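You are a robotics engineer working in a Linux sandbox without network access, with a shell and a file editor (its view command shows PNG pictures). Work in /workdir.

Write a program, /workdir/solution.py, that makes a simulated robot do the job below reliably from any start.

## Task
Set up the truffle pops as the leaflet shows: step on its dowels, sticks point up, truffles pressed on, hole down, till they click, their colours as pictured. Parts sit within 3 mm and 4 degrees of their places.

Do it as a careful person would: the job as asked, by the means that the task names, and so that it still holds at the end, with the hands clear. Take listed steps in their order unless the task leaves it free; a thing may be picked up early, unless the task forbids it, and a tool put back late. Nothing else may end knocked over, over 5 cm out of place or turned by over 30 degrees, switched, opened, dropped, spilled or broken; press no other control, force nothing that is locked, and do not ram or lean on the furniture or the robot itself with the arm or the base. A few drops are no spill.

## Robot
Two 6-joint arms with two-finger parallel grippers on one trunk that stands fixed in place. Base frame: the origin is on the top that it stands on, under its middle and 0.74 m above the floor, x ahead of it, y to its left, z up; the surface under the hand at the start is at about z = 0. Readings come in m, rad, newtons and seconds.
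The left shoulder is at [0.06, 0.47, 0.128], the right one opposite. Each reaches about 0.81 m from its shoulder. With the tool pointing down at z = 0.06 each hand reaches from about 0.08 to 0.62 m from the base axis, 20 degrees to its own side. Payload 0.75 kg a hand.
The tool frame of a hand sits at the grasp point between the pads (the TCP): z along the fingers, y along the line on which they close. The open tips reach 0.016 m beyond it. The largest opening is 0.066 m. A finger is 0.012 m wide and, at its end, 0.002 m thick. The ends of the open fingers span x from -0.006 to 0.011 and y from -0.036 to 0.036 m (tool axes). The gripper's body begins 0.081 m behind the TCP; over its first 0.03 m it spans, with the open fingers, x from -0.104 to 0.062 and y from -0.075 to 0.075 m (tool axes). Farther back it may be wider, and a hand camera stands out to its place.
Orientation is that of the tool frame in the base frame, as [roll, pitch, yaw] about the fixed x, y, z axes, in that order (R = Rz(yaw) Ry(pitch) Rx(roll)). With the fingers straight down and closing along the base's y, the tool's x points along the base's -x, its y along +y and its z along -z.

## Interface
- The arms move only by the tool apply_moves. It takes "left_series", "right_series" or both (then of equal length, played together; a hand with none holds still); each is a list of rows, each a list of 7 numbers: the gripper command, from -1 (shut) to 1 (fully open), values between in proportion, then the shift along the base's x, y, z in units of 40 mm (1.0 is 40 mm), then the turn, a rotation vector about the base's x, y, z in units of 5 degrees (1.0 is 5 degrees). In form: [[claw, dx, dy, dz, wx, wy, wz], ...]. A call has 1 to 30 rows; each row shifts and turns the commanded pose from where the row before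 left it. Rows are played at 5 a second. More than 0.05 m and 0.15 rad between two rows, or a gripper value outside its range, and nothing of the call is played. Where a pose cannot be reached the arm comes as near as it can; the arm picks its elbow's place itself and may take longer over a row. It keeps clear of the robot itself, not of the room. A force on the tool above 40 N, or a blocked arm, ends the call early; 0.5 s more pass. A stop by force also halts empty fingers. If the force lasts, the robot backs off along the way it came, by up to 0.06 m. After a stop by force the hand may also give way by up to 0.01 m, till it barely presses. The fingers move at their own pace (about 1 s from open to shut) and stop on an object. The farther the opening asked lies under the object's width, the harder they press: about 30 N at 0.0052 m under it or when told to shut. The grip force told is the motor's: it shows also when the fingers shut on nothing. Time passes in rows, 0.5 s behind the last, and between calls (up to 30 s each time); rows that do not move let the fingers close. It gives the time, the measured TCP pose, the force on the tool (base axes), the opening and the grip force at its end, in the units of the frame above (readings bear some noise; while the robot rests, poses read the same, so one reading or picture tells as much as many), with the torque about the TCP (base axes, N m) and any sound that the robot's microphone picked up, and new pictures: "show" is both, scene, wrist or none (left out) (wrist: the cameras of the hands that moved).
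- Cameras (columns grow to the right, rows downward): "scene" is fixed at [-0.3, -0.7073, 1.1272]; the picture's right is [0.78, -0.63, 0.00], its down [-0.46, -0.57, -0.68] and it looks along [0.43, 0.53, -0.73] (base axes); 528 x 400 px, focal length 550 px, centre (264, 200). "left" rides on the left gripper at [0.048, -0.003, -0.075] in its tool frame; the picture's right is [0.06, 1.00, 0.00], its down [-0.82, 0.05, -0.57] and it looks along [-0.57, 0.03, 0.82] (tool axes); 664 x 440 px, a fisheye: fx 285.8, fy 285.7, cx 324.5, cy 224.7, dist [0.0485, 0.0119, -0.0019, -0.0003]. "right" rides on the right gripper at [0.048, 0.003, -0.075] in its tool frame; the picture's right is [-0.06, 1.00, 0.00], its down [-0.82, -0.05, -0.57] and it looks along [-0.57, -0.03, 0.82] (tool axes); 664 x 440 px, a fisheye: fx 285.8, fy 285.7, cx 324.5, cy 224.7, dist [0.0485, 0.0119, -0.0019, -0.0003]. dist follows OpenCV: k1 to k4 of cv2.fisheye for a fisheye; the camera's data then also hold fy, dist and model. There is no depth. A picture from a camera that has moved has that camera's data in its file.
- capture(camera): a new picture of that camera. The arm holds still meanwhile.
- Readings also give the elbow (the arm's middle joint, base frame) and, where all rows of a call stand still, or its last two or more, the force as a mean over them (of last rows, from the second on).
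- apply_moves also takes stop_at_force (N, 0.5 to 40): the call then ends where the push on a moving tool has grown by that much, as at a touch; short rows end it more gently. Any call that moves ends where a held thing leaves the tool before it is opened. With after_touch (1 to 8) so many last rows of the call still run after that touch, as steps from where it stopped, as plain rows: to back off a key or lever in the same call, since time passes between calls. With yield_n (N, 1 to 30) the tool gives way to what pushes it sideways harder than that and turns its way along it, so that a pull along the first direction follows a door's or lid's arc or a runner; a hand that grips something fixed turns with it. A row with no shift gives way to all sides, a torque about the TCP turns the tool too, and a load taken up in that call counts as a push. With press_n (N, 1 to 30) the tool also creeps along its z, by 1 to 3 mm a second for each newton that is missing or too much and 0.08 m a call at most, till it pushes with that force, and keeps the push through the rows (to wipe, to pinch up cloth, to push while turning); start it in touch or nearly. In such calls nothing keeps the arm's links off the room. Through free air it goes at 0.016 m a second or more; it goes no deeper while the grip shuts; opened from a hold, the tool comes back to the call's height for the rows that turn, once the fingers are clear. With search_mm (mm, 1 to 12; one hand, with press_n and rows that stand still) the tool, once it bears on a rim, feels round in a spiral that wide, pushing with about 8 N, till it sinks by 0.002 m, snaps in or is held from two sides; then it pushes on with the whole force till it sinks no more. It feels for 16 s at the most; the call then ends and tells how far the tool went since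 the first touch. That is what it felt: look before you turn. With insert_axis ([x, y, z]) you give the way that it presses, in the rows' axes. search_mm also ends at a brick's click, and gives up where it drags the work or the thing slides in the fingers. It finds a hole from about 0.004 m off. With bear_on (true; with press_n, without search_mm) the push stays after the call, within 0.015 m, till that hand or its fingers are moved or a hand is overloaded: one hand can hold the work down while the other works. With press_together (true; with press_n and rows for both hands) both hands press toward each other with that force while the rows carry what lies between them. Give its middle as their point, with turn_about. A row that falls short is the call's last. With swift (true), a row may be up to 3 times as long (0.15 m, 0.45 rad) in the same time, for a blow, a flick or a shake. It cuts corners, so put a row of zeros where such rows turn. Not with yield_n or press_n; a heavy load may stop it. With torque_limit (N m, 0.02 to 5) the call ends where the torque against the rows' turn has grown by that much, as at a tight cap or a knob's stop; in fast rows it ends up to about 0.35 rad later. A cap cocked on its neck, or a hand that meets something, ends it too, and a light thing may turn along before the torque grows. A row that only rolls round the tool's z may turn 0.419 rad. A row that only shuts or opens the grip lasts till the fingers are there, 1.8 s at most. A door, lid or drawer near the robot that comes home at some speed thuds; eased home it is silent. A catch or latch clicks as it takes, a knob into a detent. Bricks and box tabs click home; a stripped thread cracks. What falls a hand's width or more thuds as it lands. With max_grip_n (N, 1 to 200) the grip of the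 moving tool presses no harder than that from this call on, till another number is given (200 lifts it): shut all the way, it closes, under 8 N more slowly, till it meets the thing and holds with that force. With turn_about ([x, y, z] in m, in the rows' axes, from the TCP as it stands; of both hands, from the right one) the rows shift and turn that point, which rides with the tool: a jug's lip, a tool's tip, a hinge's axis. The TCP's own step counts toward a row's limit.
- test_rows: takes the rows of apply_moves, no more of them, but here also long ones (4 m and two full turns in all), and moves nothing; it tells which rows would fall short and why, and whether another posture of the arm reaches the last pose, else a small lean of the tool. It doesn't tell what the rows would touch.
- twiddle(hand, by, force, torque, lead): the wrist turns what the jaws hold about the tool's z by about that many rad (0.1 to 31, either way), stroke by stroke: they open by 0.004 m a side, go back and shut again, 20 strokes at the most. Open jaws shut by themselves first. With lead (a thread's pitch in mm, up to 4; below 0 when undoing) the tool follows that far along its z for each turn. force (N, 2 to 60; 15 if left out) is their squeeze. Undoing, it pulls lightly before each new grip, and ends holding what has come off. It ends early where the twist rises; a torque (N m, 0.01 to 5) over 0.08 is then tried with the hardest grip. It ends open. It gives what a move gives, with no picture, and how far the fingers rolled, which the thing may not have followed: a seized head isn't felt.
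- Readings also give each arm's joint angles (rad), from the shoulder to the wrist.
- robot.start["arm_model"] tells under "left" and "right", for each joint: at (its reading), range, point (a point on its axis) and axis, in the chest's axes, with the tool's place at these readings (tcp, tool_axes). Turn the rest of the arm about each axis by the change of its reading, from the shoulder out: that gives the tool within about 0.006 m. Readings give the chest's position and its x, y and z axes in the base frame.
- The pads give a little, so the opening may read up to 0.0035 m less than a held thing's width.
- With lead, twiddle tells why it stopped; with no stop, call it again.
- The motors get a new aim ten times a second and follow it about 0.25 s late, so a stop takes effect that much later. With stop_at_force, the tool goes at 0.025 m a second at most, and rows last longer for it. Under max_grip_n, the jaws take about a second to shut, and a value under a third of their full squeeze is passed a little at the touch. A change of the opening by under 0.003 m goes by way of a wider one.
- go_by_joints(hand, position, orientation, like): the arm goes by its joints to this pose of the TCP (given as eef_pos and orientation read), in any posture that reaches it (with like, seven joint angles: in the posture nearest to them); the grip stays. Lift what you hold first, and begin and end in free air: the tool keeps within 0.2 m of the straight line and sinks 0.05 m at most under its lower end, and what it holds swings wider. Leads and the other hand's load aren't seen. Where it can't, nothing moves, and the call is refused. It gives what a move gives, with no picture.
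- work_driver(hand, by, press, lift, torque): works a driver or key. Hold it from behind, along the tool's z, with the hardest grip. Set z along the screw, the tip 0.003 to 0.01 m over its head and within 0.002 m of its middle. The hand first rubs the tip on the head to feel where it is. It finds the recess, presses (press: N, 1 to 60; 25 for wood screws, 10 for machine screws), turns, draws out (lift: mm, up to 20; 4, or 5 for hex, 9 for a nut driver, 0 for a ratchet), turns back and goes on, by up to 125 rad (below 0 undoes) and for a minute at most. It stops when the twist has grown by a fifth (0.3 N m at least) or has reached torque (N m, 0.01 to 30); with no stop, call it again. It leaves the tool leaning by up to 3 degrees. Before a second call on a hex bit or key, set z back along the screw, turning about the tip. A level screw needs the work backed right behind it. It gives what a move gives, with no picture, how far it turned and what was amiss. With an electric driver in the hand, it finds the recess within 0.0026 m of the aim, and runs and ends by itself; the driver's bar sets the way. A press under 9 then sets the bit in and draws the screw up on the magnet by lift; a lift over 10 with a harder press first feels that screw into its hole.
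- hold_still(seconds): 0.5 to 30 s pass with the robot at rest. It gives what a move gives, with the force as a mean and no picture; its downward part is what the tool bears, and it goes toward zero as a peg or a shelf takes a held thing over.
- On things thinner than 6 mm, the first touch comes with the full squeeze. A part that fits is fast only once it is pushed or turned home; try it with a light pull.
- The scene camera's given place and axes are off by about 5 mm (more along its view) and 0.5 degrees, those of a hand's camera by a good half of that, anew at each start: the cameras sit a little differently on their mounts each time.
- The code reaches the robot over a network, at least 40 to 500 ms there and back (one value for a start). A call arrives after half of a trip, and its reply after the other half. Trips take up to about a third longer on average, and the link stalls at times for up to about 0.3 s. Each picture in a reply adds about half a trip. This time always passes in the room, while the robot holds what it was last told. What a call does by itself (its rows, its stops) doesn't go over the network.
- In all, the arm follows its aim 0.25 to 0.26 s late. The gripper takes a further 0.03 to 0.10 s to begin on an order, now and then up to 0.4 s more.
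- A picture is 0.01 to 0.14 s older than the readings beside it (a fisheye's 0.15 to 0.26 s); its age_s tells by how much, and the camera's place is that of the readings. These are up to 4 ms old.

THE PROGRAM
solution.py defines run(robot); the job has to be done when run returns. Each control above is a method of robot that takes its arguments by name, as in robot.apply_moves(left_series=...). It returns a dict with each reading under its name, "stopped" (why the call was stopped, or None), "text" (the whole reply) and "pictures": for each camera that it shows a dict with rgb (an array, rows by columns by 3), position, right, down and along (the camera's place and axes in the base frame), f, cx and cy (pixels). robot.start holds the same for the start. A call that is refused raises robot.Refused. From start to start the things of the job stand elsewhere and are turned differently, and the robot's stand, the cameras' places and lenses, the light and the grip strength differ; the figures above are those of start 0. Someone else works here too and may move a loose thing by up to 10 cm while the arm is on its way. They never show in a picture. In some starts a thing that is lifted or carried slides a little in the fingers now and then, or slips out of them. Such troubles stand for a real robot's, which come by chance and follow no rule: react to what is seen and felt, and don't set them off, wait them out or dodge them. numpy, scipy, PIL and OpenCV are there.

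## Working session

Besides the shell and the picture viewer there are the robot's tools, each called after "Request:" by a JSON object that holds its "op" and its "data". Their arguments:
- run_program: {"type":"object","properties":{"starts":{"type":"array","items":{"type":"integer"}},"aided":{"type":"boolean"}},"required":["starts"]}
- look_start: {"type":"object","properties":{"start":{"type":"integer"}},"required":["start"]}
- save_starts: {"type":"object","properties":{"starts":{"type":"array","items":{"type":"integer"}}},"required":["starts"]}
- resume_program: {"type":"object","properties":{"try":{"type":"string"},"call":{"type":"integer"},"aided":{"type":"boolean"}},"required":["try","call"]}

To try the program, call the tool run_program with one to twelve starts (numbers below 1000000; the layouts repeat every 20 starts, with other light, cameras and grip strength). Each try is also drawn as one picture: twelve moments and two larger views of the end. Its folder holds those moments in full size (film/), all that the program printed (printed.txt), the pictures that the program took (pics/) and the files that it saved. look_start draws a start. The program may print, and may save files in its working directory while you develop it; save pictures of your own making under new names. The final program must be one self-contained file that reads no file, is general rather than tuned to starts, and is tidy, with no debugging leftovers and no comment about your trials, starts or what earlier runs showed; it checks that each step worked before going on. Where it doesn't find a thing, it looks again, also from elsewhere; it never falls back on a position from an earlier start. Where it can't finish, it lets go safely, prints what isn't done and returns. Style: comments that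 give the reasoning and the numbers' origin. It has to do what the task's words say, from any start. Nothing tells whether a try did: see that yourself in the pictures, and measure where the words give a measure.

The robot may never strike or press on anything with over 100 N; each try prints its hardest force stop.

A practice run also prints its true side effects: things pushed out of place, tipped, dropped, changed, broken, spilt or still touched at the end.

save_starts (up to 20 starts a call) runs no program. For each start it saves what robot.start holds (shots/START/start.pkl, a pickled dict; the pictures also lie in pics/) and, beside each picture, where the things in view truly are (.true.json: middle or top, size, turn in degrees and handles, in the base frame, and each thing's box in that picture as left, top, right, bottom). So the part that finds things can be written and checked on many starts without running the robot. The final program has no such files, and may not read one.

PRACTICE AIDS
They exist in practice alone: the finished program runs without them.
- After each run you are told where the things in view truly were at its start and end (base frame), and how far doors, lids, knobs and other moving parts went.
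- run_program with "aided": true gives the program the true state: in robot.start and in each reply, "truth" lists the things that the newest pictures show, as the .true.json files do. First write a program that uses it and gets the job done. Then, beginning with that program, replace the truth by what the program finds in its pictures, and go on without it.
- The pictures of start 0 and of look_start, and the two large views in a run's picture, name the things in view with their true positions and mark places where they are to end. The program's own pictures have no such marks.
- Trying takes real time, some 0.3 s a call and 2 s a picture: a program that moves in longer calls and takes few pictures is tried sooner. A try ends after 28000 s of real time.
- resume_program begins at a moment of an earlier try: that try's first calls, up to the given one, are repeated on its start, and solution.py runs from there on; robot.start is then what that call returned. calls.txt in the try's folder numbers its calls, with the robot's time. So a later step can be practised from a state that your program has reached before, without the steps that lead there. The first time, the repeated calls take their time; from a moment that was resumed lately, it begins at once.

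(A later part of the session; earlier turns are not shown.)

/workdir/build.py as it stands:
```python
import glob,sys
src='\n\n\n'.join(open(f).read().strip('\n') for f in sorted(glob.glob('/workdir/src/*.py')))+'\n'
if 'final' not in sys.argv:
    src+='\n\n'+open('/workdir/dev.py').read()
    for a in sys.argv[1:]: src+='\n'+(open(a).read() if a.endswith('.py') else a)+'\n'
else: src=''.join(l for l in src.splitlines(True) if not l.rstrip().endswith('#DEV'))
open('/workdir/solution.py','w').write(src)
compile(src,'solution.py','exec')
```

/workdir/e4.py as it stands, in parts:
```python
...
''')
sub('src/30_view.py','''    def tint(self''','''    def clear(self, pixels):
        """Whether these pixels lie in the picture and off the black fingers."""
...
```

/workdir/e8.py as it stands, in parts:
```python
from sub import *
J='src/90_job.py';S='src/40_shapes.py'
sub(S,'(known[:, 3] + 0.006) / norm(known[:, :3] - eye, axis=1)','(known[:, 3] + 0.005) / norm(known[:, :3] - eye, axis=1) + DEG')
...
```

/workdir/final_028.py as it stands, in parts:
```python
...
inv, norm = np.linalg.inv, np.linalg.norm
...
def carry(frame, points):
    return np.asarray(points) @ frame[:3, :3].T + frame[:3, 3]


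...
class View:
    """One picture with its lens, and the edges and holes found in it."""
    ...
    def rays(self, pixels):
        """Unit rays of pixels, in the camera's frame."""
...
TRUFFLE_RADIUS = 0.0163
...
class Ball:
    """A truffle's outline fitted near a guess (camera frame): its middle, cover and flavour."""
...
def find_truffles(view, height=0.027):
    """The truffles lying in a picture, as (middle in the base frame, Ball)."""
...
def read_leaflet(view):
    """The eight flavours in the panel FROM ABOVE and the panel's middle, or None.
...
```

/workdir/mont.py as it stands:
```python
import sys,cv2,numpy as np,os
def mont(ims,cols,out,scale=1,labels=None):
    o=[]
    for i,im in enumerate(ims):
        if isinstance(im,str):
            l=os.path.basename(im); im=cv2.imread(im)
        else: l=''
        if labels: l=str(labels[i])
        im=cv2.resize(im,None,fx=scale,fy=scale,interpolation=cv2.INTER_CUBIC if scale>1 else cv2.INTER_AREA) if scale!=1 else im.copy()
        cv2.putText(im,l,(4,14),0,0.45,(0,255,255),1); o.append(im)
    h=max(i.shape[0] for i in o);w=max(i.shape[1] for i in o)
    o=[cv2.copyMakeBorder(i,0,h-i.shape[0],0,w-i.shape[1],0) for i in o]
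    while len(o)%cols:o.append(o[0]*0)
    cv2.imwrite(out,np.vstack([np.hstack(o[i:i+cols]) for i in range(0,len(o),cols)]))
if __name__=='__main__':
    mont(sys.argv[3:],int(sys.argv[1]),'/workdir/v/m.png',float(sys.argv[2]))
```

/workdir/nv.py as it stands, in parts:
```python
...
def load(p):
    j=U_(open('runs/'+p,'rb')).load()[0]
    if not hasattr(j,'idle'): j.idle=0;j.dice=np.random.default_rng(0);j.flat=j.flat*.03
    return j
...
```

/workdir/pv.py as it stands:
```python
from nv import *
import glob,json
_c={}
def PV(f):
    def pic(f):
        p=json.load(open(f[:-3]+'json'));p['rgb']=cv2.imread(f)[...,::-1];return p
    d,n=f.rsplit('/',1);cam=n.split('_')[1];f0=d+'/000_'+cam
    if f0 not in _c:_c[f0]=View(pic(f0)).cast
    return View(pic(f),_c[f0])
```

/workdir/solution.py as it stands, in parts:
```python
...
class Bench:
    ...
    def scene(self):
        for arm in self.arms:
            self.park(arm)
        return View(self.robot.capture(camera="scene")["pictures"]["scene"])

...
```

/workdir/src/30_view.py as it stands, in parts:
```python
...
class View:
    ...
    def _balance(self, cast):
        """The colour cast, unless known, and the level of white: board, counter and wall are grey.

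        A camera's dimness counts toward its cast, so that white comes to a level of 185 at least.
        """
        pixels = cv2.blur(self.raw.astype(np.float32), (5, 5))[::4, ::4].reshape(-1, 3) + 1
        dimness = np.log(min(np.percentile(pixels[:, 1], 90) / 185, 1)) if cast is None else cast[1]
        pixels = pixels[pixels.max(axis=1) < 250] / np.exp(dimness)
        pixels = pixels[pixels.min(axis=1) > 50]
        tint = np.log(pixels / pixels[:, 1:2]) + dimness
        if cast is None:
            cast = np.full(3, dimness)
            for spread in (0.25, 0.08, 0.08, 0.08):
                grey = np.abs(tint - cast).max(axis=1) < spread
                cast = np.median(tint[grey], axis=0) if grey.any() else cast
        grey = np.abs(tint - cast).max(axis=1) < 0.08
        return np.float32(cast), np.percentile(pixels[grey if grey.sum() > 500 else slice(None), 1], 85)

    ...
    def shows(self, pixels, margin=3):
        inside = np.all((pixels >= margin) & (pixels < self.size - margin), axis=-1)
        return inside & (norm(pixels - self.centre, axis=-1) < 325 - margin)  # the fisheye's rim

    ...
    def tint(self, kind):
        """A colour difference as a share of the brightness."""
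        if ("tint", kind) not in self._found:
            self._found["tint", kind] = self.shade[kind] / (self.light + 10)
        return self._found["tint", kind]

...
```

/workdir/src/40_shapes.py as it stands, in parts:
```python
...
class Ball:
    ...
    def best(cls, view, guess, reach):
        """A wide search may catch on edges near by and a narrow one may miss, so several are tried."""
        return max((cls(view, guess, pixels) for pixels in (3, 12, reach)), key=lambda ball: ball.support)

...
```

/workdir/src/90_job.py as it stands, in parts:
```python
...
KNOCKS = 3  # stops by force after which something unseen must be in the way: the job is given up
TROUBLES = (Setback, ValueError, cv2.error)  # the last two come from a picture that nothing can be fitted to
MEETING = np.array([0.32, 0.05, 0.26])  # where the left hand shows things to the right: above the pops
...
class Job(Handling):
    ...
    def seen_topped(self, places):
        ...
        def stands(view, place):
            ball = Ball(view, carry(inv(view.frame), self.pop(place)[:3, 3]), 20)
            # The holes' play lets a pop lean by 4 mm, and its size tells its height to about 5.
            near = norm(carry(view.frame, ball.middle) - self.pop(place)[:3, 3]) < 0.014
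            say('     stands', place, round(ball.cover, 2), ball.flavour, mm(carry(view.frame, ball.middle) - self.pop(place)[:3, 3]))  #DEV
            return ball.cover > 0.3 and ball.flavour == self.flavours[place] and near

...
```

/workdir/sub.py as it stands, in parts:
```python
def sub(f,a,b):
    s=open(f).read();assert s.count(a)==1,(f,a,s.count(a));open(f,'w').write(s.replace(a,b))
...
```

```bash
cd /workdir && cat > e.py <<'E'
from sub import *
f='src/90_job.py'
sub(f,'ball = Ball(view, carry(inv(view.frame), self.pop','ball = Ball.best(view, carry(inv(view.frame), self.pop')
sub(f,'TROUBLES = (Setback, ValueError, cv2.error)  # the last two come from a picture that nothing can be fitted to','TROUBLES = (Setback, ValueError, IndexError, cv2.error)  # the errors come from a picture that nothing fits')
E
python3 e.py && python3 build.py; cat > t1.py <<'E'
from pv import *
import final_028 as O
from multiprocessing import Pool
def pic(f):
    p=json.load(open(f[:-3]+'json'));p['rgb']=cv2.imread(f)[...,::-1];return p
def one(d):
    c={cam:O.View(pic(d+f'/pics/000_{cam}.png')).cast for cam in('left','right')}
    n=np.zeros(6,int)
    for f in sorted(glob.glob(d+'/pics/0[0-3]*t.png')):
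        v=PV(f);o=O.View(pic(f),c[f.split('_')[-1][:-4]])
        a,b=O.read_leaflet(o),read_leaflet(v)
        n+=[a is not None,b is not None,b is not None and ''.join(x[0] for x in b[0])!='arcarcar',len(O.find_truffles(o)),len(find_truffles(v)),0]
    return d,n,v.cast,v.rgb.dtype,v.white
if __name__=='__main__':
    for n,px,r in (('136/pics/764',(338,175),49),('136/pics/778',(335,178),49),('137/pics/613',(342,117),27)):
        v=PV(f'runs/028_start{n}_right.png')
        b=Ball.best(v,v.rays(px)*TRUFFLE_RADIUS/np.sin(r/v.focal[0]),25)
        print(n,v.cast,v.white,b.cover,b.flavour)
    with Pool(4) as p:
        for r in p.map(one,sorted(glob.glob('runs/02[78]_*'))):print(*r)
E
OPENCV_FOR_THREADS_NUM=1 timeout 550 python3 t1.py
```

```text
136/pics/764 [-0.47 -0.51 -0.59] 145.69495 0.75 cocoa
136/pics/778 [-0.47 -0.51 -0.59] 148.92996 0.8333333333333334 cocoa
137/pics/613 [ 0.11  0.   -0.17] 202.32 0.8333333333333334 raspberry
runs/027_start119 [ 8  8  0 64 64  0] [ 0.02  0.   -0.05] float32 197.628
runs/027_start120 [ 6  6  0 68 68  0] [ 0.    0.   -0.08] float32 204.4
runs/027_start123 [ 8  8  0 60 60  0] [ 0.05  0.   -0.07] float32 215.0
runs/027_start126 [ 5  5  0 62 62  0] [ 0.01 -0.   -0.07] float32 185.56244
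runs/027_start127 [ 6  6  0 98 98  0] [-0.09 -0.11 -0.14] float32 208.33197
runs/027_start128 [ 5  5  0 71 71  0] [-0.14 -0.14 -0.14] float32 192.94112
runs/027_start129 [ 6  6  0 76 76  0] [ 0.03  0.   -0.06] float32 226.84
runs/027_start130 [ 7  7  0 75 75  0] [-0.06 -0.09 -0.16] float32 173.40771
runs/027_start131 [ 6  6  0 90 90  0] [-0.07 -0.08 -0.15] float32 217.39163
runs/027_start132 [ 5  5  0 61 61  0] [ 0.06  0.   -0.07] float32 211.66
runs/027_start133 [ 8  8  0 76 76  0] [-0.04 -0.07 -0.12] float32 180.60448
runs/027_start134 [ 7  7  0 65 65  0] [-0.   -0.03 -0.1 ] float32 185.96458
runs/028_start135 [ 7  7  0 86 86  0] [ 0.02  0.   -0.04] float32 184.4
runs/028_start136 [ 5  5  0 82 82  0] [ 0.05  0.   -0.09] float32 210.96202
runs/028_start137 [ 0  2  0 94 94  0] [ 0.07  0.   -0.19] float32 230.48
runs/028_start138 [ 6  6  0 67 67  0] [ 0.04  0.   -0.09] float32 183.92601
runs/028_start139 [ 5  5  0 60 60  0] [ 0.04  0.   -0.09] float32 178.8
runs/028_start141 [ 8  8  0 64 64  0] [-0.2  -0.21 -0.29] float32 184.70432
runs/028_start142 [ 7  7  0 65 65  0] [-0.02 -0.04 -0.12] float32 202.19531
runs/028_start143 [ 8  8  0 56 56  0] [ 0.02  0.   -0.08] float32 193.08012
runs/028_start144 [ 9  9  0 63 63  0] [-0.01  0.   -0.05] float32 241.44
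runs/028_start145 [ 3  6  0 67 67  0] [ 0.1   0.   -0.11] float32 181.28
runs/028_start150 [ 7  7  0 79 79  0] [-0.12 -0.16 -0.26] float32 200.61336
runs/028_start155 [ 7  7  0 70 70  0] [-0.06 -0.02  0.  ] float32 195.64868
```

Request:
{"op": "save_starts", "data": {"starts": [200,201,202,203,204,205,206,207,208,209,210,211,212,213,214,215,216,217,218,219]}}

```text
shots/200: start.pkl, pics/000_scene.true.json, pics/000_right.true.json, pics/000_left.true.json
shots/201: start.pkl, pics/000_scene.true.json, pics/000_right.true.json, pics/000_left.true.json
shots/202: start.pkl, pics/000_scene.true.json, pics/000_right.true.json, pics/000_left.true.json
shots/203: start.pkl, pics/000_scene.true.json, pics/000_right.true.json, pics/000_left.true.json
shots/204: start.pkl, pics/000_scene.true.json, pics/000_right.true.json, pics/000_left.true.json
shots/205: start.pkl, pics/000_scene.true.json, pics/000_right.true.json, pics/000_left.true.json
shots/206: start.pkl, pics/000_scene.true.json, pics/000_right.true.json, pics/000_left.true.json
shots/207: start.pkl, pics/000_scene.true.json, pics/000_right.true.json, pics/000_left.true.json
shots/208: start.pkl, pics/000_scene.true.json, pics/000_right.true.json, pics/000_left.true.json
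shots/209: start.pkl, pics/000_scene.true.json, pics/000_right.true.json, pics/000_left.true.json
shots/210: start.pkl, pics/000_scene.true.json, pics/000_right.true.json, pics/000_left.true.json
shots/211: start.pkl, pics/000_scene.true.json, pics/000_right.true.json, pics/000_left.true.json
shots/212: start.pkl, pics/000_scene.true.json, pics/000_right.true.json, pics/000_left.true.json
shots/213: start.pkl, pics/000_scene.true.json, pics/000_right.true.json, pics/000_left.true.json
shots/214: start.pkl, pics/000_scene.true.json, pics/000_right.true.json, pics/000_left.true.json
shots/215: start.pkl, pics/000_scene.true.json, pics/000_right.true.json, pics/000_left.true.json
shots/216: start.pkl, pics/000_scene.true.json, pics/000_right.true.json, pics/000_left.true.json
shots/217: start.pkl, pics/000_scene.true.json, pics/000_right.true.json, pics/000_left.true.json
shots/218: start.pkl, pics/000_scene.true.json, pics/000_right.true.json, pics/000_left.true.json
shots/219: start.pkl, pics/000_scene.true.json, pics/000_right.true.json, pics/000_left.true.json
```

Request:
{"op": "save_starts", "data": {"starts": [220,221,222,223,224,225,226,227,228,229,230,231,232,233,234,235,236,237,238,239]}}

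```text
shots/220: start.pkl, pics/000_scene.true.json, pics/000_right.true.json, pics/000_left.true.json
shots/221: start.pkl, pics/000_scene.true.json, pics/000_right.true.json, pics/000_left.true.json
shots/222: start.pkl, pics/000_scene.true.json, pics/000_right.true.json, pics/000_left.true.json
shots/223: start.pkl, pics/000_scene.true.json, pics/000_right.true.json, pics/000_left.true.json
shots/224: start.pkl, pics/000_scene.true.json, pics/000_right.true.json, pics/000_left.true.json
shots/225: start.pkl, pics/000_scene.true.json, pics/000_right.true.json, pics/000_left.true.json
shots/226: start.pkl, pics/000_scene.true.json, pics/000_right.true.json, pics/000_left.true.json
shots/227: start.pkl, pics/000_scene.true.json, pics/000_right.true.json, pics/000_left.true.json
shots/228: start.pkl, pics/000_scene.true.json, pics/000_right.true.json, pics/000_left.true.json
shots/229: start.pkl, pics/000_scene.true.json, pics/000_right.true.json, pics/000_left.true.json
shots/230: start.pkl, pics/000_scene.true.json, pics/000_right.true.json, pics/000_left.true.json
shots/231: start.pkl, pics/000_scene.true.json, pics/000_right.true.json, pics/000_left.true.json
shots/232: start.pkl, pics/000_scene.true.json, pics/000_right.true.json, pics/000_left.true.json
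shots/233: start.pkl, pics/000_scene.true.json, pics/000_right.true.json, pics/000_left.true.json
shots/234: start.pkl, pics/000_scene.true.json, pics/000_right.true.json, pics/000_left.true.json
shots/235: start.pkl, pics/000_scene.true.json, pics/000_right.true.json, pics/000_left.true.json
shots/236: start.pkl, pics/000_scene.true.json, pics/000_right.true.json, pics/000_left.true.json
shots/237: start.pkl, pics/000_scene.true.json, pics/000_right.true.json, pics/000_left.true.json
shots/238: start.pkl, pics/000_scene.true.json, pics/000_right.true.json, pics/000_left.true.json
shots/239: start.pkl, pics/000_scene.true.json, pics/000_right.true.json, pics/000_left.true.json
```

Request:
{"op": "save_starts", "data": {"starts": [240,241,242,243,244,245,246,247,248,249,250,251,252,253,254,255,256,257,258,259]}}

```text
shots/240: start.pkl, pics/000_scene.true.json, pics/000_right.true.json, pics/000_left.true.json
shots/241: start.pkl, pics/000_scene.true.json, pics/000_right.true.json, pics/000_left.true.json
shots/242: start.pkl, pics/000_scene.true.json, pics/000_right.true.json, pics/000_left.true.json
shots/243: start.pkl, pics/000_scene.true.json, pics/000_right.true.json, pics/000_left.true.json
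shots/244: start.pkl, pics/000_scene.true.json, pics/000_right.true.json, pics/000_left.true.json
shots/245: start.pkl, pics/000_scene.true.json, pics/000_right.true.json, pics/000_left.true.json
shots/246: start.pkl, pics/000_scene.true.json, pics/000_right.true.json, pics/000_left.true.json
shots/247: start.pkl, pics/000_scene.true.json, pics/000_right.true.json, pics/000_left.true.json
shots/248: start.pkl, pics/000_scene.true.json, pics/000_right.true.json, pics/000_left.true.json
shots/249: start.pkl, pics/000_scene.true.json, pics/000_right.true.json, pics/000_left.true.json
shots/250: start.pkl, pics/000_scene.true.json, pics/000_right.true.json, pics/000_left.true.json
shots/251: start.pkl, pics/000_scene.true.json, pics/000_right.true.json, pics/000_left.true.json
shots/252: start.pkl, pics/000_scene.true.json, pics/000_right.true.json, pics/000_left.true.json
shots/253: start.pkl, pics/000_scene.true.json, pics/000_right.true.json, pics/000_left.true.json
shots/254: start.pkl, pics/000_scene.true.json, pics/000_right.true.json, pics/000_left.true.json
shots/255: start.pkl, pics/000_scene.true.json, pics/000_right.true.json, pics/000_left.true.json
shots/256: start.pkl, pics/000_scene.true.json, pics/000_right.true.json, pics/000_left.true.json
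shots/257: start.pkl, pics/000_scene.true.json, pics/000_right.true.json, pics/000_left.true.json
shots/258: start.pkl, pics/000_scene.true.json, pics/000_right.true.json, pics/000_left.true.json
shots/259: start.pkl, pics/000_scene.true.json, pics/000_right.true.json, pics/000_left.true.json
```

Request:
{"op": "save_starts", "data": {"starts": [260,261,262,263,264,265,266,267,268,269,270,271,272,273,274,275,276,277,278,279]}}

```text
shots/260: start.pkl, pics/000_scene.true.json, pics/000_right.true.json, pics/000_left.true.json
shots/261: start.pkl, pics/000_scene.true.json, pics/000_right.true.json, pics/000_left.true.json
shots/262: start.pkl, pics/000_scene.true.json, pics/000_right.true.json, pics/000_left.true.json
shots/263: start.pkl, pics/000_scene.true.json, pics/000_right.true.json, pics/000_left.true.json
shots/264: start.pkl, pics/000_scene.true.json, pics/000_right.true.json, pics/000_left.true.json
shots/265: start.pkl, pics/000_scene.true.json, pics/000_right.true.json, pics/000_left.true.json
shots/266: start.pkl, pics/000_scene.true.json, pics/000_right.true.json, pics/000_left.true.json
shots/267: start.pkl, pics/000_scene.true.json, pics/000_right.true.json, pics/000_left.true.json
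shots/268: start.pkl, pics/000_scene.true.json, pics/000_right.true.json, pics/000_left.true.json
shots/269: start.pkl, pics/000_scene.true.json, pics/000_right.true.json, pics/000_left.true.json
shots/270: start.pkl, pics/000_scene.true.json, pics/000_right.true.json, pics/000_left.true.json
shots/271: start.pkl, pics/000_scene.true.json, pics/000_right.true.json, pics/000_left.true.json
shots/272: start.pkl, pics/000_scene.true.json, pics/000_right.true.json, pics/000_left.true.json
shots/273: start.pkl, pics/000_scene.true.json, pics/000_right.true.json, pics/000_left.true.json
shots/274: start.pkl, pics/000_scene.true.json, pics/000_right.true.json, pics/000_left.true.json
shots/275: start.pkl, pics/000_scene.true.json, pics/000_right.true.json, pics/000_left.true.json
shots/276: start.pkl, pics/000_scene.true.json, pics/000_right.true.json, pics/000_left.true.json
shots/277: start.pkl, pics/000_scene.true.json, pics/000_right.true.json, pics/000_left.true.json
shots/278: start.pkl, pics/000_scene.true.json, pics/000_right.true.json, pics/000_left.true.json
shots/279: start.pkl, pics/000_scene.true.json, pics/000_right.true.json, pics/000_left.true.json
```

Request:
{"op": "save_starts", "data": {"starts": [280,281,282,283,284,285,286,287,288,289,290,291,292,293,294,295,296,297,298,299]}}

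```text
shots/280: start.pkl, pics/000_scene.true.json, pics/000_right.true.json, pics/000_left.true.json
shots/281: start.pkl, pics/000_scene.true.json, pics/000_right.true.json, pics/000_left.true.json
shots/282: start.pkl, pics/000_scene.true.json, pics/000_right.true.json, pics/000_left.true.json
shots/283: start.pkl, pics/000_scene.true.json, pics/000_right.true.json, pics/000_left.true.json
shots/284: start.pkl, pics/000_scene.true.json, pics/000_right.true.json, pics/000_left.true.json
shots/285: start.pkl, pics/000_scene.true.json, pics/000_right.true.json, pics/000_left.true.json
shots/286: start.pkl, pics/000_scene.true.json, pics/000_right.true.json, pics/000_left.true.json
shots/287: start.pkl, pics/000_scene.true.json, pics/000_right.true.json, pics/000_left.true.json
shots/288: start.pkl, pics/000_scene.true.json, pics/000_right.true.json, pics/000_left.true.json
shots/289: start.pkl, pics/000_scene.true.json, pics/000_right.true.json, pics/000_left.true.json
shots/290: start.pkl, pics/000_scene.true.json, pics/000_right.true.json, pics/000_left.true.json
shots/291: start.pkl, pics/000_scene.true.json, pics/000_right.true.json, pics/000_left.true.json
shots/292: start.pkl, pics/000_scene.true.json, pics/000_right.true.json, pics/000_left.true.json
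shots/293: start.pkl, pics/000_scene.true.json, pics/000_right.true.json, pics/000_left.true.json
shots/294: start.pkl, pics/000_scene.true.json, pics/000_right.true.json, pics/000_left.true.json
shots/295: start.pkl, pics/000_scene.true.json, pics/000_right.true.json, pics/000_left.true.json
shots/296: start.pkl, pics/000_scene.true.json, pics/000_right.true.json, pics/000_left.true.json
shots/297: start.pkl, pics/000_scene.true.json, pics/000_right.true.json, pics/000_left.true.json
shots/298: start.pkl, pics/000_scene.true.json, pics/000_right.true.json, pics/000_left.true.json
shots/299: start.pkl, pics/000_scene.true.json, pics/000_right.true.json, pics/000_left.true.json
```

```bash
cd /workdir; cat > t_cam.py <<'E'
from pv import *
R=[]
for s in list(range(200,300))+[136,137,145]:
    d=f'shots/{s}/pics' if s>=200 else f'runs/028_start{s}/pics'
    for k,cam in enumerate(('left','right')):
        v=PV(d+f'/000_{cam}.png')
        g=np.hypot(cv2.Sobel(v.shade['warm'],-1,1,0),cv2.Sobel(v.shade['warm'],-1,0,1))/8
        ok=v.shows(np.dstack(np.meshgrid(range(664),range(440))),10)
        L=v.rgb.mean(axis=2);g0=np.hypot(*np.gradient(L));g1=np.hypot(*np.gradient(cv2.GaussianBlur(L,(0,0),2)))
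        e=ok&(g1>np.percentile(g1[ok],99.5))
        R.append([s,k,v.cast[1],v.white,np.mean(v.raw.max(axis=2)[ok]>247),v.cast[0]-v.cast[2],v.cast[1]-(v.cast[0]+v.cast[2])/2,np.median(g[ok]),np.median(g0[e]/g1[e])])
R=np.array(R)
for i,n in enumerate(['dim','white','clip','warm','green','noise','sharp'],2):
    o=R[np.argsort(R[:,i])];f=lambda rs:' '.join(f"{int(r[0])}{'LR'[int(r[1])]}:{r[i]:.2f}" for r in rs)
    print(n,'med',np.median(R[:,i]).round(2),'| lo',f(o[:5]),'| hi',f(o[-5:]))
E
python3 t_cam.py
```

```text
dim med 0.0 | lo 136R:-0.51 239R:-0.23 248L:-0.21 251L:-0.21 217L:-0.21 | hi 136L:0.00 137L:0.00 137R:0.00 145L:0.00 145R:0.00
white med 196.19 | lo 251L:184.36 232L:184.56 212L:184.58 252L:185.11 272L:185.47 | hi 145L:225.24 278R:225.68 247R:226.64 249L:228.47 228R:231.16
clip med 0.0 | lo 200L:0.00 201L:0.00 201R:0.00 202L:0.00 203L:0.00 | hi 228R:0.14 137R:0.16 145L:0.20 223R:0.23 247L:0.28
warm med 0.11 | lo 284R:-0.04 294L:-0.02 200R:-0.02 244R:-0.01 214R:-0.01 | hi 137L:0.25 202R:0.26 137R:0.28 281R:0.30 267L:0.33
green med 0.02 | lo 220R:-0.01 292L:-0.01 231R:-0.01 223R:-0.00 206R:-0.00 | hi 201L:0.04 260R:0.05 211L:0.05 137L:0.06 243R:0.16
noise med 0.24 | lo 200L:0.14 232L:0.15 274R:0.15 221L:0.16 234R:0.16 | hi 254L:0.43 259R:0.44 239L:0.46 293L:0.47 248L:0.49
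sharp med 2.17 | lo 225L:1.74 200L:1.75 245L:1.78 282R:1.78 286L:1.78 | hi 229R:2.64 209R:2.65 200R:2.68 241R:2.68 297R:2.72
```

```bash
cd /workdir && cat > t1.py <<'E'
from pv import *
from mont import mont
I=[];L=[]
for n in ('243R','247L','223R','267L','281R','248L'):
    v=PV(f"shots/{n[:3]}/pics/000_{'left' if n[3]=='L' else 'right'}.png");print(n,v.cast)
    m=np.dstack([v.tint('blue')>.09,v.tint('wood')>.16,v.tint('warm')>.1]).astype(np.uint8)*255
    I+=[v.raw[...,::-1],m];L+=[n,'']
mont(I,4,'v/m.png',.56,L)
E
python3 t1.py
```

```text
243R [-0.1   0.   -0.22]
247L [ 0.07  0.   -0.09]
223R [ 0.07  0.   -0.06]
267L [ 0.14 -0.03 -0.19]
281R [ 0.03 -0.12 -0.27]
248L [-0.17 -0.21 -0.26]
```

View /workdir/v/m.png

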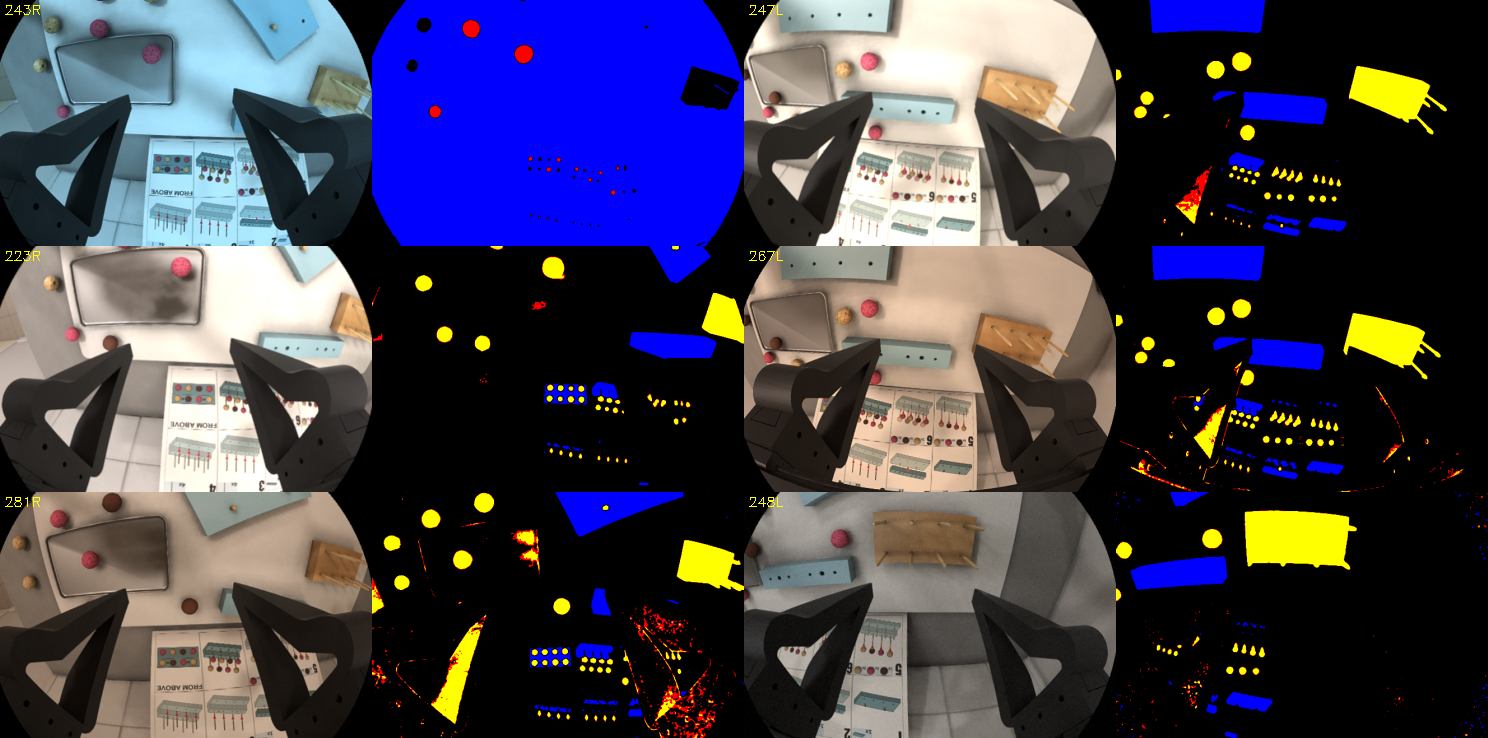

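```bash
cd /workdir && cp solution.py old_sol.py && cat > e.py <<'E'
from sub import *
f='src/30_view.py'
sub(f,'cast = np.full(3, dimness)','cast = np.median(tint, axis=0)')
E
python3 build.py final && cp solution.py old_sol.py && python3 e.py && python3 build.py; cat > t1.py <<'E'
from pv import *
import old_sol as O
def pic(f):
    p=json.load(open(f[:-3]+'json'));p['rgb']=cv2.imread(f)[...,::-1];return p
n=0
for f in sorted(glob.glob('shots/*/pics/000_*.png')+glob.glob('runs/02[1578]*/pics/00*scene.png')):
    a,b=O.View(pic(f)).cast,View(pic(f)).cast;n+=1
    if np.abs(a-b).max()>.015:print(f,a,b)
print(n)
v=PV('shots/243/pics/000_right.png');print(read_leaflet(v),[b.flavour for m,b in find_truffles(v)])
E
python3 t1.py
```

```text
shots/243/pics/000_right.png [-0.1   0.   -0.22] [-0.31  0.    0.11]
516
(['almond', 'raspberry', 'cocoa', 'almond', 'raspberry', 'cocoa', 'almond', 'raspberry'], array([ 0.52, -0.05,  0.06])) ['almond', 'raspberry', 'raspberry', 'raspberry', 'almond', 'almond']
```

```bash
cd /workdir; rm -rf src_029; cp -r src src_029
```

```text
(no output)
```

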